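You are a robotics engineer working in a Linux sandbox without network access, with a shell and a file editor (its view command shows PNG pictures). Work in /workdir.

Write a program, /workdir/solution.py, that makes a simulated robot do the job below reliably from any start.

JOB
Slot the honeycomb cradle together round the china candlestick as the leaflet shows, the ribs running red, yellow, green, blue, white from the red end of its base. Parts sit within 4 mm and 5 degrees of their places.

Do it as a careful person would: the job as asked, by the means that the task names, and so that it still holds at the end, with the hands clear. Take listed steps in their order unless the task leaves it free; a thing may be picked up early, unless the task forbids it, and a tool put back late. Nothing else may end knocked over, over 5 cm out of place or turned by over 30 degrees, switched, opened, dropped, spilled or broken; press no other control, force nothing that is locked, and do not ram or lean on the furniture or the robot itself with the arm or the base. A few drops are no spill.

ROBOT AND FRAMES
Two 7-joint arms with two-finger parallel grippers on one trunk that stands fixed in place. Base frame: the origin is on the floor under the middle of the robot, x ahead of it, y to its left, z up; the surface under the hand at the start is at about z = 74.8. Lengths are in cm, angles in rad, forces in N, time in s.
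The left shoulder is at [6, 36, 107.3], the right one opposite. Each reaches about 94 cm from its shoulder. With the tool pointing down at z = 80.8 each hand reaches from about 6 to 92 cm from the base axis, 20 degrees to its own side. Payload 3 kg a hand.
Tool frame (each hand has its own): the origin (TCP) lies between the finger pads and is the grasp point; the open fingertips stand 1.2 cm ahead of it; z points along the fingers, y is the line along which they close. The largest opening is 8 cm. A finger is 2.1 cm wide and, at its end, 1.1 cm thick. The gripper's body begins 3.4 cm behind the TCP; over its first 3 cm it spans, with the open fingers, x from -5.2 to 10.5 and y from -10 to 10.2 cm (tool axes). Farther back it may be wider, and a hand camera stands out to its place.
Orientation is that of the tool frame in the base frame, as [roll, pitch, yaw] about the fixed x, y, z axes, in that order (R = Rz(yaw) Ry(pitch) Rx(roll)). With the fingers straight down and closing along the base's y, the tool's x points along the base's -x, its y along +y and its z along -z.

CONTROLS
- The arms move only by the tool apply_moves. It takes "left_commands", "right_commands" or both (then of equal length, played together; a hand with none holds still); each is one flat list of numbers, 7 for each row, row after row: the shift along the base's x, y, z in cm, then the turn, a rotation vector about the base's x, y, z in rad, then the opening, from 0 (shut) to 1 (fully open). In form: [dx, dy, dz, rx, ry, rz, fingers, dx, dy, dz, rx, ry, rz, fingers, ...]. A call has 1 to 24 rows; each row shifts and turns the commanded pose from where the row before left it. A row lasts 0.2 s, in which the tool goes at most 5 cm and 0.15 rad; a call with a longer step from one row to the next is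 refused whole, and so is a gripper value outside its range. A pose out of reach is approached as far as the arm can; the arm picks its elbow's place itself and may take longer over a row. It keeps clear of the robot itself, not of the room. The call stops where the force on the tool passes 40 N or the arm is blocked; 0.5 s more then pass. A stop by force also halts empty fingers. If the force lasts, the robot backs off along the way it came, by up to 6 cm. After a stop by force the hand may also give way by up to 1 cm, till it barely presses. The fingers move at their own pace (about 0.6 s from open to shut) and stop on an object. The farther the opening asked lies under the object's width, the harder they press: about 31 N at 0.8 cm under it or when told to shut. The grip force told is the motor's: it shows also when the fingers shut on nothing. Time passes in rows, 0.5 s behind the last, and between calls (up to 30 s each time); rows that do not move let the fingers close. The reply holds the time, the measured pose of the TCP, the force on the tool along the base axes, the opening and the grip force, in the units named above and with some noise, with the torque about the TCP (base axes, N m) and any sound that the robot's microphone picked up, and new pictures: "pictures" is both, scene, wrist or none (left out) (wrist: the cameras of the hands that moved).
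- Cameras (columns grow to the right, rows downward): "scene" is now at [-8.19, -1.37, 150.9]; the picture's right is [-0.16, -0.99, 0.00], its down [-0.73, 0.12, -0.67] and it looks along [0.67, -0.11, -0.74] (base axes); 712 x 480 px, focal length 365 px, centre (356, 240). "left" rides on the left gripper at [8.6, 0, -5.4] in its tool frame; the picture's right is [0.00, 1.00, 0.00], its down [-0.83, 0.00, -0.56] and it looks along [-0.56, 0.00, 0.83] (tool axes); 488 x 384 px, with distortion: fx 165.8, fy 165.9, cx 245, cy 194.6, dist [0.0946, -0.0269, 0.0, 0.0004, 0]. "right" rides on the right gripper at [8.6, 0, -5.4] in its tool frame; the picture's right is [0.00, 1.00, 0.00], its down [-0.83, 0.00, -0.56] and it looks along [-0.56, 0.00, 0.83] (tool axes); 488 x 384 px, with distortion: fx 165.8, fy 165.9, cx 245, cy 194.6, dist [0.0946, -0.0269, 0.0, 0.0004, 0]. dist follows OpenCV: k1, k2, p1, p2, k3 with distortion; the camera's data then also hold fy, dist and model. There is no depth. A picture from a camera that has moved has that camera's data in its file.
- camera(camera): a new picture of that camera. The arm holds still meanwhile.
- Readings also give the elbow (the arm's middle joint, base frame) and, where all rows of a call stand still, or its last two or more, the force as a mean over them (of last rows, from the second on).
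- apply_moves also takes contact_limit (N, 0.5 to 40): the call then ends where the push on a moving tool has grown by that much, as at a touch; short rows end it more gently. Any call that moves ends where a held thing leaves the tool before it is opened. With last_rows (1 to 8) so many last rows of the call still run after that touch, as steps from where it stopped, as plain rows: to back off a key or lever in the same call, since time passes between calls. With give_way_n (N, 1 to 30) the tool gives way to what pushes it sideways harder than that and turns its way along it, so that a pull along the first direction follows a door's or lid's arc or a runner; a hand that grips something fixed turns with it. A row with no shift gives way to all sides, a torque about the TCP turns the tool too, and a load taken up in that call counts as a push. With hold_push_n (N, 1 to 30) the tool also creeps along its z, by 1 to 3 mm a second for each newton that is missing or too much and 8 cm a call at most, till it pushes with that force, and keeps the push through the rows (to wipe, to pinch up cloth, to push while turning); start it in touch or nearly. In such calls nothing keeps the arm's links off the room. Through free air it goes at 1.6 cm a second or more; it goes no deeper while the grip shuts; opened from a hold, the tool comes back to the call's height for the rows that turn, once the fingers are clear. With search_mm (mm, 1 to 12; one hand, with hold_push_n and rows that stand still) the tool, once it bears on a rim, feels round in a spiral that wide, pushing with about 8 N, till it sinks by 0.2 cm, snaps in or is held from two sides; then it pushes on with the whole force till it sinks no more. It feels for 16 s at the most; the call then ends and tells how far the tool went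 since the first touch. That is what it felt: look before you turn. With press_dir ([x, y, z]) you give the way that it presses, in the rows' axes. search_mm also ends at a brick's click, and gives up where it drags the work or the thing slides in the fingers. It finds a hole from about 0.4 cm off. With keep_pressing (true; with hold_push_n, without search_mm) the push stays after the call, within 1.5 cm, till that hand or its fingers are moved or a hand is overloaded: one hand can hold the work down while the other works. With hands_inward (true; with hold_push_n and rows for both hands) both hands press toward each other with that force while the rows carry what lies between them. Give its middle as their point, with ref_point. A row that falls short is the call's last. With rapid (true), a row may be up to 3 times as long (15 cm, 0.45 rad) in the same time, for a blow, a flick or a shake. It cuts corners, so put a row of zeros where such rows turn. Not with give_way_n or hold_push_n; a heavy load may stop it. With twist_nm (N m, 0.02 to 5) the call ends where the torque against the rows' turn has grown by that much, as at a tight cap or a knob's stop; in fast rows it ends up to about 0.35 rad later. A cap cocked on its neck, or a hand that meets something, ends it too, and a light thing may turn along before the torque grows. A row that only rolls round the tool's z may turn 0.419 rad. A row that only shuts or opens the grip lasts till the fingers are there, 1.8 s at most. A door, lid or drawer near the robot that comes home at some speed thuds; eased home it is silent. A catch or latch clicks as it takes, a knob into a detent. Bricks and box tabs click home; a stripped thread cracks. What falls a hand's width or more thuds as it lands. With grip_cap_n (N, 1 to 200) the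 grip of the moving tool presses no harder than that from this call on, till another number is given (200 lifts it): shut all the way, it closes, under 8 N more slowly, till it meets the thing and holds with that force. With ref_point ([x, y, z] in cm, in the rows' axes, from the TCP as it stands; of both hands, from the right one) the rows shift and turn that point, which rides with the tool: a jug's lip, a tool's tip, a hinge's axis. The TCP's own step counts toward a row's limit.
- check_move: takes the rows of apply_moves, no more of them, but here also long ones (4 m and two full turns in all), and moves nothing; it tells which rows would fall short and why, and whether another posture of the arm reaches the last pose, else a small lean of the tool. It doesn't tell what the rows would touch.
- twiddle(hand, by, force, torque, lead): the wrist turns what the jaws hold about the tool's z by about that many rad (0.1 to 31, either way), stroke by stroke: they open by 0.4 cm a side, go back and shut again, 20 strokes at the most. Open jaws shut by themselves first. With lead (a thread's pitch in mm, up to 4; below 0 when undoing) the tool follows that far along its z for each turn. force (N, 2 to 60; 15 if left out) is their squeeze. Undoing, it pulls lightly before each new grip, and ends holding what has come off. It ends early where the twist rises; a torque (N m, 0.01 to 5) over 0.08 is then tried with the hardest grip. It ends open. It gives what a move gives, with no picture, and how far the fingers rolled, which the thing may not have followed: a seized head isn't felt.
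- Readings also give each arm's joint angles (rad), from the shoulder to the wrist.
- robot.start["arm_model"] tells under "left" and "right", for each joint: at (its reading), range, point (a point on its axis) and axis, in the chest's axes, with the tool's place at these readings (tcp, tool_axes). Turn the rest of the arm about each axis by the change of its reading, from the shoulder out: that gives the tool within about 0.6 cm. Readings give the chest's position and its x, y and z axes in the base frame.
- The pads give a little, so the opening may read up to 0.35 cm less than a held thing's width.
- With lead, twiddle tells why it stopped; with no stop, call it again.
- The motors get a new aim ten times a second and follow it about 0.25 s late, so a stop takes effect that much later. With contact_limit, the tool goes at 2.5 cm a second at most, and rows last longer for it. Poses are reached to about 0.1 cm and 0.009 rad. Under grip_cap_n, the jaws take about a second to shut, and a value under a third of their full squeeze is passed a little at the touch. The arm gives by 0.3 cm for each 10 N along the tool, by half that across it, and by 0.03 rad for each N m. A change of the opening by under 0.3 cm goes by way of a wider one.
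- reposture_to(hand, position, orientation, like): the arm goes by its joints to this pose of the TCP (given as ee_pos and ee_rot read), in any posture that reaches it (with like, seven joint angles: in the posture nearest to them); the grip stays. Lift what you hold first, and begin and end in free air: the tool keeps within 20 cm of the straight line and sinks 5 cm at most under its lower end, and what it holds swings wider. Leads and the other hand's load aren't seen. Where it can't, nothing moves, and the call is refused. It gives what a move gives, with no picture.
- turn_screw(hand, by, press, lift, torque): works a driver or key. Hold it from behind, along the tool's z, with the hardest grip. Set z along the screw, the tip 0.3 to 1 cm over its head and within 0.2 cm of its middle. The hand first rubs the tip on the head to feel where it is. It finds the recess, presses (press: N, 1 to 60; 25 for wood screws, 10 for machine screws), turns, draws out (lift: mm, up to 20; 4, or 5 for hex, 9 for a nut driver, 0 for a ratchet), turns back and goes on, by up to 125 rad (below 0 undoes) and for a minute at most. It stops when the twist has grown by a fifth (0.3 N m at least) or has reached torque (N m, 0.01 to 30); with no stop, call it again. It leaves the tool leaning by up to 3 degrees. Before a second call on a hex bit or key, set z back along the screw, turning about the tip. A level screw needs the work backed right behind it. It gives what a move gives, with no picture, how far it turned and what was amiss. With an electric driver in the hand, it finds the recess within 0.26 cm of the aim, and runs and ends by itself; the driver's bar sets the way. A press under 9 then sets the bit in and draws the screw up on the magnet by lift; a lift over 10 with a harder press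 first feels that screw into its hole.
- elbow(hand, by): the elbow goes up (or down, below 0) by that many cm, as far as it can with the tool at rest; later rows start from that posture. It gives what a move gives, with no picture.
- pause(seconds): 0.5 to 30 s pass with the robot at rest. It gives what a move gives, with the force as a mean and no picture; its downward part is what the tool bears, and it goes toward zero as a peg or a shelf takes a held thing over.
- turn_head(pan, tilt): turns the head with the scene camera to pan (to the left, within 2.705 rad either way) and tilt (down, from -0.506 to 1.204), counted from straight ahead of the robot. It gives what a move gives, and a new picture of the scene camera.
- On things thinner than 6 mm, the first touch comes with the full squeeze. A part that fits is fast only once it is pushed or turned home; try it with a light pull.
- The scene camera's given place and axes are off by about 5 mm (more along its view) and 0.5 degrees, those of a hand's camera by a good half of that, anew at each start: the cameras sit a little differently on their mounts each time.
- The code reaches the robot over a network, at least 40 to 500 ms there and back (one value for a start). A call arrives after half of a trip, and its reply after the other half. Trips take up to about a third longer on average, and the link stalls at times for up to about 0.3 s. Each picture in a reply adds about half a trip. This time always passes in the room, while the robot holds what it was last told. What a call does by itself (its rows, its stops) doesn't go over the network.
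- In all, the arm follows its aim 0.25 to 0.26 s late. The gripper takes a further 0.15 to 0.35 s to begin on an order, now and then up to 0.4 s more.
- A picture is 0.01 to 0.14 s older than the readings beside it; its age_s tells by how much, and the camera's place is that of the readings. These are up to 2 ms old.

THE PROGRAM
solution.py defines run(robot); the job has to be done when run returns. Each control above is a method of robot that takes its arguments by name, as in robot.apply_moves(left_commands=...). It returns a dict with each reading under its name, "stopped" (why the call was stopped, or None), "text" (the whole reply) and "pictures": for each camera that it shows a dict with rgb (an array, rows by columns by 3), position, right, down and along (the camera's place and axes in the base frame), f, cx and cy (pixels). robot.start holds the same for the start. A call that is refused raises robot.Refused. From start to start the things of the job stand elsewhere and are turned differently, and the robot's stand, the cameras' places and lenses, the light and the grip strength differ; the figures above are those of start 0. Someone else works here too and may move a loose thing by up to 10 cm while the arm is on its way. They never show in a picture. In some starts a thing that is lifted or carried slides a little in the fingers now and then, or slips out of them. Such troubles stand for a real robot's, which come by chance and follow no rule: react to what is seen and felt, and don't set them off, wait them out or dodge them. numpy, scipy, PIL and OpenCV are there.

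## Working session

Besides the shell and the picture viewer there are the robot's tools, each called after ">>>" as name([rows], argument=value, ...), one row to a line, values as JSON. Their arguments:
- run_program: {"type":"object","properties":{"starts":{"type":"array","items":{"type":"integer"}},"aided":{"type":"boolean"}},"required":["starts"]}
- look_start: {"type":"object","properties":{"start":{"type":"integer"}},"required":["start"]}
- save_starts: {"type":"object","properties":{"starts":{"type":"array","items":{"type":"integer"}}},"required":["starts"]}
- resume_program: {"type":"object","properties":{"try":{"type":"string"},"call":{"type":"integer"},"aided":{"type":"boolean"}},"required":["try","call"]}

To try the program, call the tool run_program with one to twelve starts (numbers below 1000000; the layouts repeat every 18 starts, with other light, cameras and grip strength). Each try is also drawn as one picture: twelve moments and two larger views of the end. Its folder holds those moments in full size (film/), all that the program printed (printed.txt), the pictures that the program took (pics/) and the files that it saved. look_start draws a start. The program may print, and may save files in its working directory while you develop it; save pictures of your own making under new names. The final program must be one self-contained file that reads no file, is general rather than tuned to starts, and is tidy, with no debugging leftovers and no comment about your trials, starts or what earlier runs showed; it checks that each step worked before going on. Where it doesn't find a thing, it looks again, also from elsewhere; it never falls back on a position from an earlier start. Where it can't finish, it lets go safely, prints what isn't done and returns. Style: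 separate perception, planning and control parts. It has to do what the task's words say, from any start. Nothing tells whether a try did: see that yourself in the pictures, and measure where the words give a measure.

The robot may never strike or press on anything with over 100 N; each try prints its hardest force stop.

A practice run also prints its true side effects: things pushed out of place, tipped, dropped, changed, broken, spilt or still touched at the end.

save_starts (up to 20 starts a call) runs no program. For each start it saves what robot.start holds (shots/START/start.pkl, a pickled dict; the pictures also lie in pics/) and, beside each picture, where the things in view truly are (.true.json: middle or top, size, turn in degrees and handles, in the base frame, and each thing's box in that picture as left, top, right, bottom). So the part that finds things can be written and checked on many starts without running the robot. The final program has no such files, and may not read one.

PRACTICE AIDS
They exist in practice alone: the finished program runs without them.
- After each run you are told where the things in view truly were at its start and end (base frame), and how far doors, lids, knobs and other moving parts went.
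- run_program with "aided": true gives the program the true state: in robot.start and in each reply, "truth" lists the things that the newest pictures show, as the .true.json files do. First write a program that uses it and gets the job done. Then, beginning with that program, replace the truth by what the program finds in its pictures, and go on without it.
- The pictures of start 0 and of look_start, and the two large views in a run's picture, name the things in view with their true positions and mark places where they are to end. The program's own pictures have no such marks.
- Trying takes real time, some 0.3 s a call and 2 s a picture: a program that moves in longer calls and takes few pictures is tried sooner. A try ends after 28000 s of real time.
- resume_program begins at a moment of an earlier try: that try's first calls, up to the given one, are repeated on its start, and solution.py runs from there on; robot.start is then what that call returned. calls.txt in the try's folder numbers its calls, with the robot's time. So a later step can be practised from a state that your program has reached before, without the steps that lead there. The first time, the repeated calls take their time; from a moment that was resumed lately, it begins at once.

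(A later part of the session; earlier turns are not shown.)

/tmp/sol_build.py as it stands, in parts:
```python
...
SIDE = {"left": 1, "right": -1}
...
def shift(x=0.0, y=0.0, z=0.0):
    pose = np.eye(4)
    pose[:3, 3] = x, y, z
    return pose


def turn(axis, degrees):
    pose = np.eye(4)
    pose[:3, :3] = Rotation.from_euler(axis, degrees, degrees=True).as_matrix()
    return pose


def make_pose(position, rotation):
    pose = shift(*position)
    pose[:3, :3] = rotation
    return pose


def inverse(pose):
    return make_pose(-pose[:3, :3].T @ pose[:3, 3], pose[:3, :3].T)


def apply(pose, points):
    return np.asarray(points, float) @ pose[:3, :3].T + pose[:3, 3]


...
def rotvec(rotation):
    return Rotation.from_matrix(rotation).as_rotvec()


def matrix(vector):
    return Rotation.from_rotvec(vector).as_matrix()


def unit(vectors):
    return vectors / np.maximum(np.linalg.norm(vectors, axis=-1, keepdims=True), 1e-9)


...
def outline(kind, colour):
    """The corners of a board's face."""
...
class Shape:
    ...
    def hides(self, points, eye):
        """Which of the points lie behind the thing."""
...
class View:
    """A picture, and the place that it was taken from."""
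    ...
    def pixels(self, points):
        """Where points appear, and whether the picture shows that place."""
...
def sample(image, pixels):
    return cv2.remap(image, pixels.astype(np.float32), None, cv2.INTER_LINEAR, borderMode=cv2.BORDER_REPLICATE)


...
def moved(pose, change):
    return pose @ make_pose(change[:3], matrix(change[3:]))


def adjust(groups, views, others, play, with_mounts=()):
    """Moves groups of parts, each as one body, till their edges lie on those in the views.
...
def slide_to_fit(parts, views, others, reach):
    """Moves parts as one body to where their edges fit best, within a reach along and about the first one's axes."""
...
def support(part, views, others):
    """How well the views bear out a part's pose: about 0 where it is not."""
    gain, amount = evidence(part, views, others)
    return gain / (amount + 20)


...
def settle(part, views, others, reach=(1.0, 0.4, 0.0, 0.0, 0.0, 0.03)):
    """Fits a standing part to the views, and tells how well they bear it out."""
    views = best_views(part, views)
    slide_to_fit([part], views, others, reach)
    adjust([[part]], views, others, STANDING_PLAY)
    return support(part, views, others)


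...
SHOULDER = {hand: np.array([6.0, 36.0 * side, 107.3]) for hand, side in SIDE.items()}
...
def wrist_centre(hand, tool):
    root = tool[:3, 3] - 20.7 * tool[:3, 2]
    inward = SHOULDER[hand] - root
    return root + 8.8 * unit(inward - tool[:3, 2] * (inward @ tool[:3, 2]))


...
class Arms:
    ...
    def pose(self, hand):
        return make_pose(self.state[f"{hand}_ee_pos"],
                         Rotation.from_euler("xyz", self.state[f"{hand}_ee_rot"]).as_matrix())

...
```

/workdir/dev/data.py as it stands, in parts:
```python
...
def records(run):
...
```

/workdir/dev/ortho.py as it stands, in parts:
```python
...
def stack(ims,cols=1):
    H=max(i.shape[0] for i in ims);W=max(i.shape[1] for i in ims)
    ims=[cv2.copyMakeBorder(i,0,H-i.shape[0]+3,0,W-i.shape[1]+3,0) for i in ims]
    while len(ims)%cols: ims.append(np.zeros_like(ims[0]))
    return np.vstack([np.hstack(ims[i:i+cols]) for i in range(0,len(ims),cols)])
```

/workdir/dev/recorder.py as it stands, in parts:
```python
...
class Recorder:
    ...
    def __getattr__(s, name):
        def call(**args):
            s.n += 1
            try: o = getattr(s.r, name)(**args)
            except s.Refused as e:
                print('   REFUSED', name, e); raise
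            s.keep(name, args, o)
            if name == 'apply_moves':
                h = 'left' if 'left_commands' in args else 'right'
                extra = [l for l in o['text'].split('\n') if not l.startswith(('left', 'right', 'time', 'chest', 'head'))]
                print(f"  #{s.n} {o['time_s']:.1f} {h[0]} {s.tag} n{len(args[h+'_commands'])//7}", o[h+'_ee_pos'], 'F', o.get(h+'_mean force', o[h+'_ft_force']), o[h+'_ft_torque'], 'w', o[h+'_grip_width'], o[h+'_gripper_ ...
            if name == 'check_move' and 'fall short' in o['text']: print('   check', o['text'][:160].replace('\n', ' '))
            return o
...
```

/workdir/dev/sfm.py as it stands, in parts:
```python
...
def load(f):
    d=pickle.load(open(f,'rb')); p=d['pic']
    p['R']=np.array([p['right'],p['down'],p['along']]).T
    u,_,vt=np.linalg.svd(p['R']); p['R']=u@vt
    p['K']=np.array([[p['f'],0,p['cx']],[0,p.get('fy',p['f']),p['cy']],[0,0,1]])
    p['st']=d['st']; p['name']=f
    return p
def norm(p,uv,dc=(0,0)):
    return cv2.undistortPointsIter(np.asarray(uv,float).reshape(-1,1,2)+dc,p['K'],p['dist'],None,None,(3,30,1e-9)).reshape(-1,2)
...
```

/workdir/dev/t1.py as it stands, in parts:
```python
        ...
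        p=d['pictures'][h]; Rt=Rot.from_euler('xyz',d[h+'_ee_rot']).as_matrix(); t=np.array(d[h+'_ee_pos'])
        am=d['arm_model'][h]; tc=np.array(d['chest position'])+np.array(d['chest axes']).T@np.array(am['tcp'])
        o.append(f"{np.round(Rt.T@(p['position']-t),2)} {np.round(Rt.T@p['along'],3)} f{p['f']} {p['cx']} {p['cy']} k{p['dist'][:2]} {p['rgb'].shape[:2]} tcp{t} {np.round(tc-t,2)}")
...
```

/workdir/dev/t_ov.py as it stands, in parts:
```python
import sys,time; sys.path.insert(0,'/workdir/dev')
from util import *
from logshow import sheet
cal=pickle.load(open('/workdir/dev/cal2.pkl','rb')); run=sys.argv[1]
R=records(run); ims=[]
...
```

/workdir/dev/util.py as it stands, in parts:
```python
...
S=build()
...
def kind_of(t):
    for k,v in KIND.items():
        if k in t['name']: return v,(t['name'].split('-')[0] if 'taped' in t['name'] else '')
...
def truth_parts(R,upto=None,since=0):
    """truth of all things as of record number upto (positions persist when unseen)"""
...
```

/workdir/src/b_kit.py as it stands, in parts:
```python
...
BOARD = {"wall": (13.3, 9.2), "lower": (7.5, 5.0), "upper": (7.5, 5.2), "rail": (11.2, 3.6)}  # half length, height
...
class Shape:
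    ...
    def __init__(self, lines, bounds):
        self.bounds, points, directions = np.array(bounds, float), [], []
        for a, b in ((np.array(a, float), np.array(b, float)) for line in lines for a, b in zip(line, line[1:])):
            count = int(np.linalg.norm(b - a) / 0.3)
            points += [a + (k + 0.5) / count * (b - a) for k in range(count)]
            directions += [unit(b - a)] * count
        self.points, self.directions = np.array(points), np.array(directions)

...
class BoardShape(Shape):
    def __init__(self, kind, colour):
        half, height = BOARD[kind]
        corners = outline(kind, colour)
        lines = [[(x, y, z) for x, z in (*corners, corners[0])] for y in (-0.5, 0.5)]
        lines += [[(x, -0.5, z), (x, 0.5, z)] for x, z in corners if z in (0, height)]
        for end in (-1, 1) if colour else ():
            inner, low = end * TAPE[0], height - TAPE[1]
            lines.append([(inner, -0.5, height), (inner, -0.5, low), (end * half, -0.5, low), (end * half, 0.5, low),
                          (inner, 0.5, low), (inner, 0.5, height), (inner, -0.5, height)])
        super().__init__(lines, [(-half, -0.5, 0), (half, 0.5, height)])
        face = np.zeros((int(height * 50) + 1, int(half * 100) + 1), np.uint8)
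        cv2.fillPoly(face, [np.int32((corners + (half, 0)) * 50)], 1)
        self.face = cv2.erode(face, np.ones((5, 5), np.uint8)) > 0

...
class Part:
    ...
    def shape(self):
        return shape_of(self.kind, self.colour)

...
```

View /workdir/v/a.png

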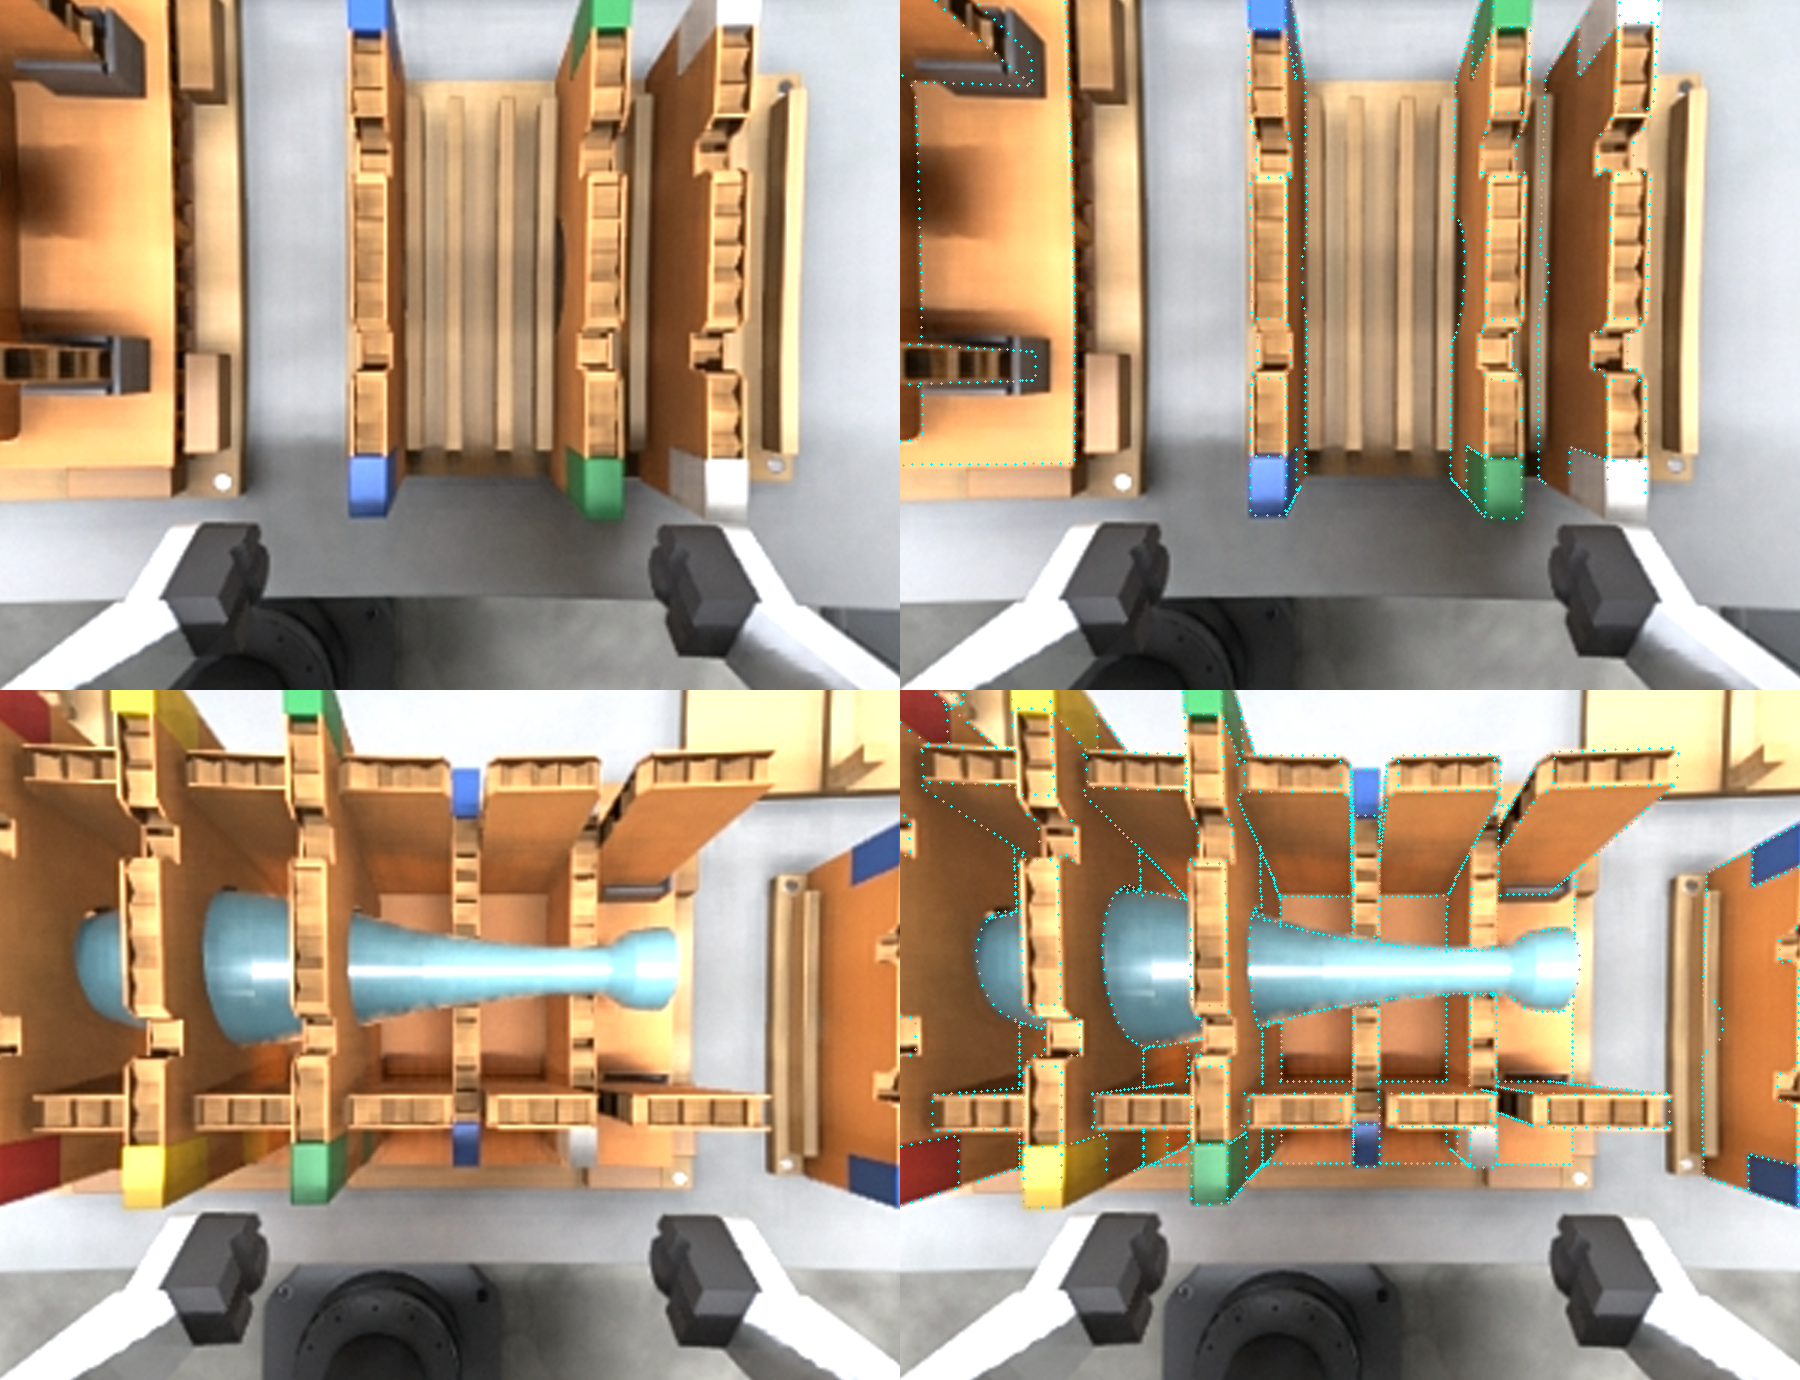

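```bash
cd /workdir && python3 - <<'EOF'
s=open('src/b_kit.py').read()
s=s.replace('''        super().__init__(lines, [(-half, -0.5, 0), (half, 0.5, height)])
''','''        super().__init__(lines, [(-half, -0.5, 0), (half, 0.5, height)])
        above_rack = self.points[:, 2] > 1.2
        self.points, self.directions = self.points[above_rack], self.directions[above_rack]
''')
open('src/b_kit.py','w').write(s)
EOF
cat > dev/t_loc.py <<'EOF'
import sys,time; sys.path.insert(0,'/workdir/dev')
from util import *
cal=pickle.load(open('/workdir/dev/cal2.pkl','rb')); rng=np.random.default_rng(0); res={}
def top(p): return S.apply(p.pose,[0,0,0 if p.kind=='stick' else S.BOARD[p.kind][1]])
for run in sys.argv[1:]:
    R=records(run); mk=lambda r:S.View(r['pic'],r['tool'],r['width'],cal[run,r['cam']][0])
    for n,r in enumerate(R):
        if r['tag']!='held': continue
        tcp=r['tool'][:3,3]
        for what,idx in (('inspect',[i for i in range(n-3,n) if R[i]['tag']=='inspect']),('pre',[n-1]),('verify',[i for i in range(n,min(n+7,len(R))) if R[i]['tag']=='verify'])):
            if not idx: continue
            P=truth_parts(R,idx[-1]+1); V=[mk(R[i]) for i in idx]
            if what=='inspect': p=min(P,key=lambda p:np.abs(np.clip(L:=S.apply(S.inverse(p.pose),tcp),*p.shape.bounds)-L).sum()); key=(p.kind,p.colour)
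            tc=tcp if what!='verify' else [R[i] for i in range(n,n+6) if R[i]['tag']=='in'][0]['tool'][:3,3]
            p=min([p for p in P if (p.kind,p.colour)==key],key=lambda p:np.abs(np.clip(L:=S.apply(S.inverse(p.pose),tc),*p.shape.bounds)-L).sum())
            O=[q for q in P if q is not p]
            q=S.replace(p,pose=S.moved(p.pose,rng.uniform(-1,1,6)*(.4,.25,.3*(what=='verify'),0,0,.015)))
            if what=='verify':
                S.slide_to_fit([q],V,O,(.6,.4,.8,0,.04,0)); S.adjust([[q]],V,O,(.4,.4,.4,.01,.03,.02)); sc=S.support(q,V,O)
            else: sc=S.settle(q,V,O)
            e=(top(q)-top(p))@p.pose[:3,:3]; a=np.degrees(S.rotvec((S.inverse(p.pose)@q.pose)[:3,:3]))
            ab=S.settle(S.replace(p,pose=p.pose@S.shift(0,1.6*rng.choice([-1,1]) if what!='verify' else 0,4*(what=='verify'))),V,O)
            res.setdefault((what,p.kind),[]).append([*e,*a,sc,ab])
            if np.abs(e).max()>.3: print(run,what,p.name,e,a,round(sc,2))
for k,A in sorted(res.items()):
    A=np.array(A); print(k,len(A),'mean',A[:,:6].mean(0),'max',np.abs(A[:,:6]).max(0),'support',np.percentile(A[:,6],[0,10,50]),'wrong',np.percentile(A[:,7],[50,90,100]))
EOF
export OMP_NUM_THREADS=1 OPENBLAS_NUM_THREADS=1
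python3 dev/t_loc.py 008_start{2,3,5,10} >/tmp/o1 & python3 dev/t_loc.py 008_start{9,12,13,6} >/tmp/o2; wait; cat /tmp/o1 /tmp/o2
```

```text
008_start2 verify side wall [ 0.03 -0.04 -0.35] [ 0.37  0.02 -0.02] 0.21
008_start2 pre side wall [ 0.53  0.05 -0.01] [-0.07  0.    0.04] 0.12
008_start2 verify side wall [ 0.16  0.02 -0.49] [ 0.18  0.65 -0.02] 0.19
008_start2 pre candlestick [0.54 0.03 0.02] [0.   0.   0.02] 0.15
008_start2 pre blue upper rib [ 0.7  -0.04  0.01] [-0.    0.   -0.22] 0.15
008_start2 verify top rail [ 0.77 -0.28  1.27] [ 0.11 -1.03 -0.18] 0.24
008_start2 verify top rail [ 0.71 -0.17  0.49] [0.01 2.1  0.33] 0.18
008_start3 verify side wall [ 0.05  0.03 -0.34] [0.24 0.48 0.18] 0.2
008_start3 verify side wall [ 0.02  0.02 -0.3 ] [0.31 0.34 0.42] 0.22
008_start3 verify blue lower rib [0.15 0.16 0.53] [0.01 1.23 0.34] 0.17
008_start3 pre candlestick [ 0.52  0.   -0.01] [ 0.   -0.01  0.23] 0.15
008_start3 pre blue upper rib [0.68 0.02 0.02] [0.01 0.   0.12] 0.14
008_start3 verify top rail [-0.93  0.3   1.38] [-0.11  0.23  0.03] 0.19
008_start5 verify side wall [-0.03 -0.   -0.36] [ 0.05 -0.67 -0.13] 0.24
008_start5 pre side wall [0.47 0.02 0.  ] [-0.12 -0.   -0.18] 0.21
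008_start5 verify side wall [-0.08 -0.   -0.44] [ 0.03 -0.44 -0.08] 0.24
008_start5 pre candlestick [ 0.47 -0.    0.  ] [-0.   -0.    0.19] 0.15
008_start5 pre blue upper rib [ 0.71 -0.09  0.  ] [ 0.01  0.   -0.29] 0.16
008_start5 pre top rail [ 0.38 -0.19  0.  ] [-0.03  0.    0.04] 0.12
008_start5 verify top rail [-0.08 -0.11  0.32] [ 0.06 -3.29 -0.39] 0.23
008_start10 pre side wall [ 0.66 -0.07 -0.01] [ 0.06  0.01 -0.04] 0.09
008_start10 pre candlestick [ 0.45  0.01 -0.  ] [ 0.   -0.    0.28] 0.16
008_start10 verify top rail [-0.73 -0.26  1.22] [0.11 0.09 0.06] 0.2
('inspect', 'lower') 20 mean [-0.01  0.01 -0.01  0.    0.   -0.04] max [0.07 0.06 0.06 0.27 0.02 0.48] support [0.16 0.17 0.19] wrong [0.04 0.06 0.09]
('inspect', 'rail') 7 mean [ 0.01 -0.06 -0.04 -0.03  0.   -0.07] max [0.22 0.14 0.06 0.12 0.01 0.39] support [0.14 0.14 0.19] wrong [0.06 0.11 0.12]
('inspect', 'stick') 4 mean [ 0.06 -0.01 -0.01 -0.   -0.01 -0.04] max [0.09 0.02 0.04 0.   0.01 0.06] support [0.18 0.19 0.19] wrong [0.01 0.02 0.02]
('inspect', 'upper') 20 mean [ 0.01  0.01 -0.01  0.05  0.01 -0.05] max [0.05 0.06 0.08 0.22 0.02 0.34] support [0.16 0.17 0.19] wrong [0.03 0.04 0.07]
('inspect', 'wall') 8 mean [ 0.01 -0.02 -0.02  0.39  0.01  0.02] max [0.06 0.13 0.08 0.9  0.03 0.2 ] support [0.13 0.13 0.17] wrong [0.04 0.07 0.07]
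('pre', 'lower') 20 mean [-0.01 -0.    0.    0.01 -0.   -0.  ] max [0.06 0.07 0.02 0.16 0.01 0.72] support [0.15 0.16 0.2 ] wrong [0.1  0.16 0.18]
('pre', 'rail') 7 mean [ 0.09 -0.01 -0.01 -0.01  0.    0.26] max [0.38 0.19 0.02 0.03 0.01 0.56] support [0.12 0.13 0.16] wrong [0.11 0.19 0.22]
('pre', 'stick') 4 mean [ 0.49  0.01  0.    0.   -0.    0.18] max [0.54 0.03 0.02 0.   0.01 0.28] support [0.15 0.15 0.15] wrong [0.04 0.04 0.04]
('pre', 'upper') 20 mean [ 0.09  0.01  0.   -0.    0.   -0.03] max [0.71 0.1  0.02 0.02 0.02 0.33] support [0.14 0.16 0.21] wrong [0.07 0.13 0.15]
('pre', 'wall') 8 mean [ 0.17  0.03 -0.01 -0.03  0.   -0.13] max [0.66 0.16 0.02 0.12 0.01 0.76] support [0.09 0.09 0.14] wrong [0.09 0.14 0.19]
('verify', 'lower') 20 mean [ 0.01 -0.01  0.01 -0.01  0.09  0.14] max [0.15 0.16 0.53 0.18 2.16 0.65] support [0.16 0.16 0.19] wrong [0.05 0.09 0.11]
('verify', 'rail') 7 mean [-0.11 -0.1   0.66  0.03 -0.57  0.06] max [0.93 0.3  1.38 0.11 3.29 0.43] support [0.18 0.18 0.2 ] wrong [0.05 0.1  0.1 ]
('verify', 'stick') 4 mean [ 0.08  0.02  0.08 -0.01 -0.08  0.18] max [0.12 0.07 0.15 0.02 0.69 0.44] support [0.18 0.18 0.19] wrong [0.04 0.04 0.04]
('verify', 'upper') 20 mean [ 0.02  0.   -0.12 -0.01  0.14  0.02] max [0.1  0.05 0.26 0.16 0.9  0.35] support [0.18 0.19 0.21] wrong [0.03 0.05 0.05]
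('verify', 'wall') 8 mean [ 0.03  0.   -0.35  0.21 -0.02  0.03] max [0.16 0.04 0.49 0.37 0.75 0.42] support [0.19 0.19 0.2 ] wrong [0.06 0.07 0.07]
008_start9 pre side wall [-0.39 -0.16  0.01] [0.37 0.01 0.81] 0.18
008_start9 verify side wall [ 0.05  0.   -0.34] [ 0.32 -0.26 -0.42] 0.19
008_start9 pre candlestick [0.57 0.01 0.04] [-0.    0.02  0.07] 0.13
008_start9 pre blue upper rib [ 0.65 -0.1  -0.01] [ 0.01 -0.   -0.06] 0.15
008_start9 verify blue upper rib [ 0.06 -0.08 -0.31] [-0.03  0.56  0.06] 0.15
008_start9 verify top rail [ 0.8  -0.23  1.08] [ 0.14 -0.07 -0.25] 0.17
008_start9 verify top rail [ 0.75 -0.19  0.78] [0.02 0.76 0.28] 0.16
008_start12 pre side wall [-1.01 -0.16  0.01] [0.31 0.01 0.66] 0.21
008_start12 pre candlestick [ 0.51  0.03 -0.01] [ 0.   -0.01  0.23] 0.15
008_start12 verify top rail [-0.41 -0.15  0.69] [0.16 0.18 0.14] 0.22
008_start12 verify top rail [-0.27 -0.01 -0.31] [-0.05 -2.11 -0.54] 0.25
008_start13 pre candlestick [0.48 0.02 0.01] [0.   0.   0.11] 0.16
008_start13 verify top rail [ 0.68 -0.17  0.75] [0.08 2.04 0.28] 0.25
008_start6 pre candlestick [0.5  0.06 0.01] [0.   0.   0.49] 0.13
008_start6 verify candlestick [ 0.1  -0.08  0.39] [-0.01 -1.83 -0.35] 0.17
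008_start6 pre top rail [-0.5   0.    0.02] [ 0.01  0.   -0.12] 0.2
('inspect', 'lower') 20 mean [-0.01 -0.01 -0.01  0.05  0.   -0.05] max [0.08 0.06 0.04 0.22 0.02 0.54] support [0.14 0.16 0.22] wrong [0.03 0.07 0.08]
('inspect', 'rail') 7 mean [ 0.04 -0.03 -0.04  0.04  0.    0.03] max [0.14 0.09 0.06 0.14 0.01 0.11] support [0.13 0.14 0.2 ] wrong [0.09 0.11 0.13]
('inspect', 'stick') 4 mean [-0.    0.01 -0.    0.    0.   -0.05] max [0.05 0.03 0.02 0.   0.01 0.09] support [0.16 0.16 0.18] wrong [0.01 0.02 0.02]
('inspect', 'upper') 20 mean [-0.    0.01 -0.02  0.04  0.01 -0.08] max [0.04 0.09 0.08 0.24 0.02 0.38] support [0.12 0.13 0.18] wrong [0.02 0.05 0.1 ]
('inspect', 'wall') 8 mean [-0.01  0.02 -0.04  0.28  0.02  0.07] max [0.06 0.13 0.1  0.67 0.04 0.17] support [0.14 0.15 0.19] wrong [0.04 0.08 0.09]
('pre', 'lower') 20 mean [-0.02 -0.    0.01  0.   -0.    0.03] max [0.11 0.06 0.03 0.14 0.01 0.43] support [0.15 0.17 0.24] wrong [0.09 0.16 0.18]
('pre', 'rail') 7 mean [-0.1   0.02  0.01  0.    0.   -0.02] max [0.5  0.16 0.02 0.02 0.01 0.51] support [0.11 0.12 0.18] wrong [0.08 0.17 0.24]
('pre', 'stick') 4 mean [0.51 0.03 0.01 0.   0.   0.22] max [0.57 0.06 0.04 0.   0.02 0.49] support [0.13 0.13 0.14] wrong [0.04 0.05 0.05]
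('pre', 'upper') 20 mean [-0.    0.01 -0.   -0.   -0.   -0.15] max [0.65 0.1  0.03 0.02 0.01 0.92] support [0.12 0.15 0.18] wrong [0.06 0.1  0.13]
('pre', 'wall') 8 mean [-0.2  -0.03 -0.01  0.03  0.   -0.1 ] max [1.01 0.2  0.04 0.51 0.01 0.87] support [0.11 0.13 0.18] wrong [0.07 0.13 0.14]
('verify', 'lower') 20 mean [ 0.01 -0.03 -0.01 -0.04 -0.13  0.19] max [0.08 0.09 0.24 0.2  1.55 0.61] support [0.14 0.15 0.22] wrong [0.04 0.08 0.08]
('verify', 'rail') 7 mean [ 0.22 -0.12  0.35  0.05  0.14  0.04] max [0.8  0.23 1.08 0.16 2.11 0.54] support [0.16 0.17 0.22] wrong [0.07 0.1  0.11]
('verify', 'stick') 4 mean [ 0.09  0.01  0.14 -0.   -0.31  0.13] max [0.14 0.08 0.39 0.01 1.83 0.37] support [0.16 0.16 0.18] wrong [0.04 0.04 0.04]
('verify', 'upper') 20 mean [ 0.01 -0.02 -0.13  0.02 -0.04 -0.01] max [0.07 0.08 0.31 0.18 0.81 0.35] support [0.13 0.15 0.18] wrong [0.03 0.04 0.05]
('verify', 'wall') 8 mean [ 0.02 -0.01 -0.23  0.12  0.16  0.03] max [0.11 0.05 0.34 0.32 1.66 0.42] support [0.16 0.18 0.23] wrong [0.07 0.08 0.08]
```

```bash
cd /workdir && cat > dev/t_hand.py <<'EOF'
import sys,time; sys.path.insert(0,'/workdir/dev')
from util import *
cal=pickle.load(open('/workdir/dev/cal2.pkl','rb')); res={}
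def mid(p): return S.apply(p.pose,[0,0,0 if p.kind=='stick' else S.BOARD[p.kind][1]/2])
def rim_points(p):
    h,H=S.BOARD[p.kind]; o=S.outline(p.kind,p.colour); i=np.nonzero((o[:,0]==h)&(o[:,1]==H))[0][0]; o=o[i-1:]; o=np.vstack([o,[-h,0]])
    pts=[a+(b-a)*t for a,b in zip(o,o[1:]) for t in np.arange(0,1,.06/np.linalg.norm(b-a))]
    return np.array([(x,0,z) for x,z in pts])
def slide(p,v0,v1):
    """p.pose as of v0"""
    pts=rim_points(p); pts=pts[~p.shape.hides(pts,S.apply(S.inverse(p.pose),v0.eye))]
    px,ok=v0.pixels(S.apply(p.pose,pts)); tcp=S.apply(S.inverse(p.pose),v0.tool[:3,3]); ok&=np.linalg.norm(pts-tcp,axis=1)>1.6
    pts=pts[ok]; px=px[ok]
    if len(pts)<30: return None
    def band(v): g=v.tones.mean(2); return np.tanh((g-cv2.GaussianBlur(g,(0,0),3))/.08)
    w=np.minimum(np.linalg.norm(np.gradient(px,axis=0),axis=1),1.)
    across=np.array([(0,y,0) for y in(-.25,0,.25)]); pts=(pts[:,None]+across).reshape(-1,3); w=np.repeat(w,3)
    b0,b1=band(v0),band(v1); a=S.sample(b0,v0.pixels(S.apply(p.pose,pts))[0][None])[0]; held=v1.tool@S.inverse(v0.tool)@p.pose
    best=np.zeros(3)
    for span in((1,1,.2),(.25,.25,.05),(.06,.06,.012)):
        G=best+np.array(list(S.itertools.product(*[np.linspace(-s,s,n) for s,n in zip(span,(17,11,15) if span[0]==1 else (7,7,7))])))
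        r=pts-tcp; c,s=np.cos(G[:,2:]),np.sin(G[:,2:])
        Q=tcp+np.stack([c*r[:,0]+s*r[:,2]+G[:,:1],r[:,1]+0*c,c*r[:,2]-s*r[:,0]+G[:,1:2]],-1)
        q,o=v1.pixels(S.apply(held,Q)); b=S.sample(b1,q)*o
        sc=(b*a)@w/np.sqrt(((b*b)@w+1)*((a*a)@w))-0.02*((G/(1,1,.2))**2).sum(1); best=G[sc.argmax()]
    return held@S.shift(*tcp)@S.shift(best[0],0,best[1])@S.turn('y',np.degrees(best[2]))@S.shift(*-tcp),best,sc.max()
for run in sys.argv[1:]:
    R=records(run); mk=lambda r:S.View(r['pic'],r['tool'],r['width'],cal[run,r['cam']][0])
    for n,r in enumerate(R):
        if r['tag']!='held' or R[n+2]['tag']!='hover': continue
        tcp=r['tool'][:3,3]; P=truth_parts(R,n+1); near=lambda P,t:min(P,key=lambda p:np.abs(np.clip(L:=S.apply(S.inverse(p.pose),t),*p.shape.bounds)-L).sum())
        p=near(P,tcp); v0,v1=mk(r),mk(R[n+2]); P1=truth_parts(R,n+3); p1=near([q for q in P1 if (q.kind,q.colour)==(p.kind,p.colour)],v1.tool[:3,3])
        held=v1.tool@S.inverse(v0.tool)@p.pose; true=(mid(p1)-mid(S.replace(p,pose=held)))@held[:3,:3]
        tilt=[t['tilt'] for t in R[n+2]['truth'] if kind_of(t)==(p.kind,p.colour) and np.linalg.norm(t['centre']-mid(p1))<.01]
        # edges
        q0=S.replace(p); S.adjust([[q0]],[v0],[],(.3,.2,.3,.01,.05,.02)); h2=v1.tool@S.inverse(v0.tool)@q0.pose; q1=S.replace(p,pose=h2)
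        S.slide_to_fit([q1],[v1],[],(.6,0,.8,0,.2 if p.kind=='stick' else .1,0)); S.adjust([[q1]],[v1],[],(.3,.2,.3,.01,.05,.02)); ee=(mid(q1)-mid(S.replace(p,pose=h2)))@held[:3,:3]; ea=np.degrees(S.rotvec((S.inverse(h2)@q1.pose)[:3,:3]))[1]
        o=None if p.kind=='stick' else slide(p,v0,v1)
        ph=(mid(S.replace(p,pose=o[0]))-mid(S.replace(p,pose=held)))@held[:3,:3] if o else np.full(3,np.nan)
        res.setdefault(p.kind,[]).append([*(ee-true)[[0,2]],*(ph-true)[[0,2]],o[2] if o else np.nan])
        if np.abs(true[[0,2]]).max()>.2 or np.abs(ph[[0,2]]).max()>.2 or p.kind=='stick': print(run[4:],p.name,'true',true[[0,2]],tilt,'edges',ee[[0,2]],round(ea,1),'photo',ph[[0,2]],o and (np.degrees(o[1][2]).round(1),o[2].round(2)))
for k,A in res.items(): A=np.abs(np.array(A)); print(k,len(A),'median',np.median(A,0),'max',A.max(0),'min corr',A[:,4].min().round(2))
EOF
export OMP_NUM_THREADS=1 OPENBLAS_NUM_THREADS=1
python3 dev/t_hand.py 008_start{2,3,5,10} 007_start{0,4} >/tmp/o1 & python3 dev/t_hand.py 008_start{9,11,13,6} >/tmp/o2; wait; cat /tmp/o1 /tmp/o2
```

```text
start2 candlestick true [-0.   -0.05] [89] edges [0.33 0.47] -0.6 photo [nan nan] None
start3 blue lower rib true [-0.13 -0.5 ] [4] edges [-0.27 -0.82] 4.5 photo [-0.13 -0.53] (2.8, 0.85)
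start3 candlestick true [0.02 0.02] [90] edges [0.42 0.7 ] 3.0 photo [nan nan] None
start3 green upper rib true [ 0.   -0.32] [0] edges [-0.   -0.52] 1.3 photo [ 0.03 -0.29] (-0.7, 0.74)
start3 white upper rib true [ 0.03 -0.18] [0] edges [-0.03  0.08] -0.7 photo [ 0.01 -0.32] (0.2, 0.87)
start3 top rail true [ 0.09 -0.36] [3] edges [-0.32 -0.42] -3.2 photo [ 0.04 -0.45] (-3.3, 0.8)
start5 yellow lower rib true [-0.08 -0.26] [2] edges [-0.07 -0.35] 3.1 photo [-0.05 -0.32] (1.2, 0.81)
start5 green lower rib true [-0.06 -0.69] [5] edges [-0.12 -0.77] 4.2 photo [-0.13 -0.69] (5.1, 0.81)
start5 candlestick true [-0.19 -0.02] [87] edges [0.29 0.78] -2.7 photo [nan nan] None
start10 candlestick true [-0.05  0.04] [89] edges [-0.11  0.11] -8.3 photo [nan nan] None
start0 side wall true [-0.17 -0.31] [2] edges [ 0.44 -1.1 ] 0.3 photo [-0.11 -0.28] (1.4, 0.63)
start0 top rail true [ 0.   -0.46] [0] edges [-0.65 -0.88] -1.4 photo [ 0.03 -0.46] (-0.4, 0.53)
start0 top rail true [-0.03 -0.05] [0] edges [ 0.14 -0.81] 5.1 photo [ 0.59 -0.49] (-2.3, 0.68)
start4 side wall true [-0.18 -0.6 ] [3] edges [ 0.22 -0.81] 5.8 photo [ 0.36 -1.16] (-0.7, 0.59)
start4 side wall true [-0.08  0.04] [0] edges [ 1.04 -0.7 ] 5.7 photo [-0.67 -0.7 ] (4.2, 0.65)
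start4 green lower rib true [-0.1  -0.22] [2] edges [-0.07 -0.44] 4.1 photo [-0.02 -0.34] (1.2, 0.89)
wall 12 median [0.42 0.48 0.04 0.03 0.65] max [1.12 0.79 0.59 0.73 0.82] min corr 0.46
lower 30 median [0.13 0.21 0.03 0.03 0.91] max [0.6  0.56 0.08 0.12 0.98] min corr 0.81
stick 4 median [0.36 0.6   nan  nan  nan] max [0.48 0.8   nan  nan  nan] min corr nan
upper 20 median [0.12 0.29 0.02 0.03 0.84] max [0.3  0.68 0.08 0.14 0.95] min corr 0.66
rail 11 median [0.39 0.14 0.01 0.04 0.68] max [0.67 0.92 0.61 0.44 0.81] min corr 0.53
start9 side wall true [-0.01  0.05] [1] edges [ 0.48 -0.85] -1.4 photo [0.24 0.51] (0.5, 0.49)
start9 candlestick true [-0.06  0.02] [89] edges [ 0.69 -0.61] -5.5 photo [nan nan] None
start11 green lower rib true [-0.2  -0.53] [4] edges [-0.19 -0.47] 3.2 photo [-0.18 -0.42] (4.5, 0.75)
start11 candlestick true [-0.17 -0.01] [78] edges [0.6 0.8] -11.6 photo [nan nan] None
start11 red upper rib true [-0.04  0.05] [1] edges [ 0.04 -0.25] 0.5 photo [ 0.41 -0.16] (-3.3, 0.56)
start11 white upper rib true [-0.03 -0.21] [0] edges [-0.04 -0.13] 0.4 photo [-0.03 -0.24] (0.5, 0.81)
start13 candlestick true [ 0.03 -0.02] [89] edges [0.63 0.22] -1.1 photo [nan nan] None
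start13 top rail true [-0.04 -0.04] [0] edges [-0.56 -0.36] 1.1 photo [0.26 0.28] (-0.7, 0.44)
start6 side wall true [-0.19 -0.5 ] [3] edges [-0.1  -0.58] 3.3 photo [-0.13 -0.48] (2.3, 0.74)
start6 candlestick true [-0.06  0.01] [89] edges [0.4  0.27] 0.2 photo [nan nan] None
wall 8 median [0.19 0.42 0.04 0.02 0.64] max [1.13 0.9  0.25 0.45 0.74] min corr 0.44
lower 19 median [0.07 0.13 0.02 0.03 0.91] max [0.6  0.63 0.04 0.11 0.96] min corr 0.75
stick 4 median [0.68 0.44  nan  nan  nan] max [0.77 0.81  nan  nan  nan] min corr nan
upper 20 median [0.08 0.28 0.03 0.02 0.87] max [0.29 0.67 0.46 0.21 0.95] min corr 0.56
rail 6 median [0.21 0.54 0.02 0.05 0.7 ] max [0.52 0.69 0.31 0.32 0.78] min corr 0.44
```

```bash
cd /workdir && python3 - <<'EOF'
s=open('dev/t_hand.py').read()
s=s.replace("return np.tanh((g-cv2.GaussianBlur(g,(0,0),3))/.08)","return np.tanh((g-cv2.GaussianBlur(g,(0,0),SG))/TH)")
s=s.replace("cal=pickle","SG,TH=float(sys.argv.pop(1)),float(sys.argv.pop(1))\ncal=pickle")
s=s.replace("best=G[sc.argmax()]","best=G[sc.argmax()]\n        if span[0]==1: zero=sc[len(sc)//2]")
s=s.replace("best,sc.max()","best,sc.max(),zero").replace("o[2].round(2)))","o[2].round(2),o[3].round(2)))")
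a=s.index("        q0=S.replace(p);"); b=s.index("        o=None if")
s=s[:a]+'''        ee=np.zeros(3); ea=0
        if p.kind=='stick':
            ang=[]
            for v,M in((v0,p.pose),(v1,held)):
                A=np.arange(-20,20.1,1.); ang.append(A[np.argmax([S.support(S.replace(p,pose=M@S.turn('y',a)),[v],[]) for a in A])])
            ea=ang[1]-ang[0]; print(ang)
'''+s[b:]
s=s.replace("'edges',ee[[0,2]],","")
open('dev/t_hand.py','w').write(s)
EOF
export OMP_NUM_THREADS=1 OPENBLAS_NUM_THREADS=1
python3 dev/t_hand.py 1.5 0.03 008_start{3,5,10,9,11,13,6} 007_start{0,4} >/tmp/o1 & python3 dev/t_hand.py 5 0.15 008_start{3,5,10,9,11,13,6} 007_start{0,4} >/tmp/o2; wait; cat /tmp/o1; grep -v "cand\|^\[" /tmp/o2
```

```text
start3 blue lower rib true [-0.13 -0.5 ] [4] 0 photo [-0.18 -0.44] (4.0, 0.84, 0.21)
[-3.0, -4.0]
start3 candlestick true [0.02 0.02] [90] -1.0 photo [nan nan] None
start3 green upper rib true [ 0.   -0.32] [0] 0 photo [ 0.02 -0.3 ] (-0.6, 0.64, 0.27)
start3 white upper rib true [ 0.03 -0.18] [0] 0 photo [ 0.01 -0.34] (0.2, 0.75, 0.16)
start3 top rail true [ 0.09 -0.36] [3] 0 photo [ 0.07 -0.47] (-3.5, 0.72, -0.05)
start5 yellow lower rib true [-0.08 -0.26] [2] 0 photo [-0.04 -0.35] (1.4, 0.79, 0.2)
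start5 green lower rib true [-0.06 -0.69] [5] 0 photo [-0.1  -0.78] (4.2, 0.78, 0.07)
[2.0, -8.0]
start5 candlestick true [-0.19 -0.02] [87] -10.0 photo [nan nan] None
[-13.0, -17.0]
start10 candlestick true [-0.05  0.04] [89] -4.0 photo [nan nan] None
start9 side wall true [-0.01  0.05] [1] 0 photo [-0.1   0.83] (-1.1, 0.54, 0.32)
[-6.0, -9.0]
start9 candlestick true [-0.06  0.02] [89] -3.0 photo [nan nan] None
start11 green lower rib true [-0.2  -0.53] [4] 0 photo [-0.18 -0.42] (4.5, 0.75, 0.02)
[3.0, -12.0]
start11 candlestick true [-0.17 -0.01] [78] -15.0 photo [nan nan] None
start11 white upper rib true [-0.03 -0.21] [0] 0 photo [-0.01 -0.26] (0.2, 0.78, -0.09)
[-10.0, -4.0]
start13 candlestick true [ 0.03 -0.02] [89] 6.0 photo [nan nan] None
start6 side wall true [-0.19 -0.5 ] [3] 0 photo [-0.17 -0.53] (2.8, 0.61, 0.43)
[-7.0, -8.0]
start6 candlestick true [-0.06  0.01] [89] -1.0 photo [nan nan] None
start0 side wall true [-0.17 -0.31] [2] 0 photo [-0.12 -0.32] (1.6, 0.56, 0.33)
start0 top rail true [ 0.   -0.46] [0] 0 photo [-0.01 -0.56] (0.7, 0.55, -0.2)
start0 top rail true [-0.03 -0.05] [0] 0 photo [-0.42 -0.38] (-1.1, 0.68, 0.31)
start4 side wall true [-0.18 -0.6 ] [3] 0 photo [ 0.38 -1.16] (-0.7, 0.55, 0.22)
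start4 side wall true [-0.08  0.04] [0] 0 photo [-0.07  0.5 ] (-5.6, 0.5, 0.4)
start4 green lower rib true [-0.1  -0.22] [2] 0 photo [-0.02 -0.34] (1.2, 0.88, 0.15)
wall 18 median [0.03 0.03 0.02 0.03 0.58] max [0.19 0.6  0.56 0.77 0.75] min corr 0.38
lower 44 median [0.02 0.03 0.02 0.03 0.93] max [0.2  0.69 0.08 0.12 0.98] min corr 0.75
stick 7 median [0.06 0.02  nan  nan  nan] max [0.19 0.04  nan  nan  nan] min corr nan
upper 35 median [0.02 0.03 0.03 0.02 0.82] max [0.08 0.32 0.1  0.16 0.92] min corr 0.49
rail 15 median [0.01 0.04 0.01 0.04 0.68] max [0.09 0.46 0.39 0.32 0.78] min corr 0.41
start3 blue lower rib true [-0.13 -0.5 ] [4] 0 photo [-0.13 -0.53] (2.8, 0.88, 0.07)
start3 red upper rib true [ 0.03 -0.03] [1] 0 photo [0.88 0.06] (-8.7, 0.67, 0.65)
start3 green upper rib true [ 0.   -0.32] [0] 0 photo [ 0.03 -0.3 ] (-0.7, 0.78, 0.36)
start3 white upper rib true [ 0.03 -0.18] [0] 0 photo [ 0.   -0.26] (0.0, 0.89, 0.41)
start3 top rail true [ 0.09 -0.36] [3] 0 photo [ 0.02 -0.47] (-3.3, 0.77, 0.24)
start5 yellow lower rib true [-0.08 -0.26] [2] 0 photo [-0.04 -0.35] (1.4, 0.8, 0.2)
start5 green lower rib true [-0.06 -0.69] [5] 0 photo [-0.1  -0.74] (4.9, 0.83, 0.08)
start9 side wall true [-0.01  0.05] [1] 0 photo [-0.13 -0.93] (-0.2, 0.53, 0.32)
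start11 side wall true [-0.    0.03] [0] 0 photo [-0.43  0.13] (1.1, 0.53, 0.47)
start11 green lower rib true [-0.2  -0.53] [4] 0 photo [-0.17 -0.43] (4.7, 0.77, 0.06)
start11 red upper rib true [-0.04  0.05] [1] 0 photo [-0.29  0.16] (1.9, 0.53, 0.43)
start11 white upper rib true [-0.03 -0.21] [0] 0 photo [-0.03 -0.22] (0.2, 0.85, 0.23)
start13 top rail true [-0.04 -0.04] [0] 0 photo [0.23 0.2 ] (-1.2, 0.53, 0.51)
start6 side wall true [-0.19 -0.5 ] [3] 0 photo [-0.12 -0.47] (2.1, 0.78, 0.66)
start0 side wall true [-0.17 -0.31] [2] 0 photo [-0.11 -0.3 ] (1.4, 0.67, 0.59)
start0 top rail true [ 0.   -0.46] [0] 0 photo [-0.01 -0.54] (0.5, 0.57, -0.03)
start0 top rail true [-0.03 -0.05] [0] 0 photo [ 0.66 -0.5 ] (-2.6, 0.7, 0.28)
start4 side wall true [-0.18 -0.6 ] [3] 0 photo [ 0.36 -1.16] (-0.7, 0.58, 0.32)
start4 side wall true [-0.08  0.04] [0] 0 photo [-0.12  0.7 ] (-6.5, 0.7, 0.63)
start4 green lower rib true [-0.1  -0.22] [2] 0 photo [-0.02 -0.34] (1.2, 0.88, 0.26)
wall 18 median [0.03 0.03 0.04 0.05 0.69] max [0.19 0.6  0.54 0.99 0.82] min corr 0.53
lower 44 median [0.02 0.03 0.02 0.03 0.88] max [0.2  0.69 0.08 0.12 0.95] min corr 0.77
stick 7 median [0.06 0.02  nan  nan  nan] max [0.19 0.04  nan  nan  nan] min corr nan
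upper 35 median [0.02 0.03 0.03 0.02 0.83] max [0.08 0.32 0.85 0.11 0.93] min corr 0.53
rail 15 median [0.01 0.04 0.02 0.08 0.69] max [0.09 0.46 0.68 0.45 0.78] min corr 0.53
```

```bash
cd /workdir && cat > dev/elbow.py <<'EOF'
import sys; sys.path.insert(0,'/workdir/dev')
from util import *
def bend(hand,tool,swivel):
    reach=S.wrist_centre(hand,tool)-S.SHOULDER[hand]; d=np.linalg.norm(reach); f=reach/d
    up=S.matrix(-np.radians(swivel)*S.SIDE[hand]*f)@S.unit(np.array([0,0,1.])-f*f[2])
    ang=np.arccos(np.clip((39.3**2+d*d-32.66**2)/(2*39.3*d),-1,1))+np.radians(12.1)
    fore=np.cos(ang)*f-np.sin(ang)*up; under=-(np.sin(ang)*f+np.cos(ang)*up); z=tool[:3,2]
    return np.arctan2(z@under,z@fore),z@np.cross(f,up)*S.SIDE[hand]
D=[]
for s in (2,3,5,6,9,10,11,12,13,16):
    for e in pickle.load(open(f'runs/008_start{s}/log.pkl','rb')):
        if e['call']!='apply_moves': continue
        h='left' if 'left_commands' in e['args'] else 'right'; o=e['reply']
        T=S.make_pose(o[h+'_ee_pos'],Rotation.from_euler('xyz',o[h+'_ee_rot']).as_matrix()); q=o[h+'_joint angles']
        D.append((h,T,np.arctan2(np.sin(q[5])*np.cos(q[4]),np.cos(q[5])),np.sin(q[5])*np.sin(q[4])*S.SIDE[h],q,s,e['tag']))
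for sw in (-11,0,11,20):
    E=np.array([np.subtract(bend(h,T,sw),(a,b)) for h,T,a,b,*_ in D]); print(sw,np.percentile(E,[1,10,50,90,99],axis=0).T)
st=pickle.load(open('shots/0/start.pkl','rb')); print([j['range'] for j in st['arm_model']['left']['joints']] if 'joints' in st['arm_model']['left'] else st['arm_model']['left'].keys())
Q=np.array([np.multiply(d[4],[S.SIDE[d[0]],1,S.SIDE[d[0]],1,S.SIDE[d[0]],1,S.SIDE[d[0]]]) for d in D]); print(Q.min(0),Q.max(0))
EOF
python3 dev/elbow.py; grep -n "NO PLAN\|check " runs/008_start11/dev.txt | cut -c1-200 | awk 'NR%12==1' | head -14
```

```text
-11 [[-0.46 -0.3  -0.01  0.02  0.32]
 [-1.09 -0.41  0.17  0.63  1.05]]
0 [[-0.47 -0.32 -0.02  0.01  0.28]
 [-1.25 -0.58  0.01  0.46  0.86]]
11 [[-0.49 -0.36 -0.03  0.01  0.24]
 [-1.39 -0.74 -0.13  0.29  0.67]]
20 [[-0.52 -0.4  -0.04  0.02  0.2 ]
 [-1.48 -0.86 -0.24  0.17  0.52]]
dict_keys(['at', 'range', 'point', 'axis', 'slides', 'tcp', 'tool_axes'])
[-2.73 -1.18 -2.49  0.76 -2.87 -0.59 -2.98] [2.57 1.46 2.85 2.88 2.88 1.71 2.49]
58:   check left hand would fall short: row 5, 6 (row 5: joint 5, 6 at its end (1 is at the shoulder); short by 29.7 cm and 0.017 rad; another posture of the arm reaches th
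135:   check right hand would fall short: row 6, 7 (row 6: the arm would meet the other arm; short by 7.5 cm and 0.0 rad; another posture of the arm reaches the last pose)
147:   check right hand would fall short: row 6, 7, 8, 9, 10, 11 (row 6: the arm would meet the other arm; short by 5.8 cm and 0.0 rad; another posture of the arm reaches th
159:   check right hand would fall short: row 2, 3, 4, 6, 7, 8 (row 2: the arm would meet the other arm; short by 4.8 cm and 0.244 rad; another posture of the arm reaches th
296:   check right hand would fall short: row 3, 4 (row 3: joint 4, 7 at its end (1 is at the shoulder); short by 0.1 cm and 0.471 rad; another posture of the arm reaches th
```

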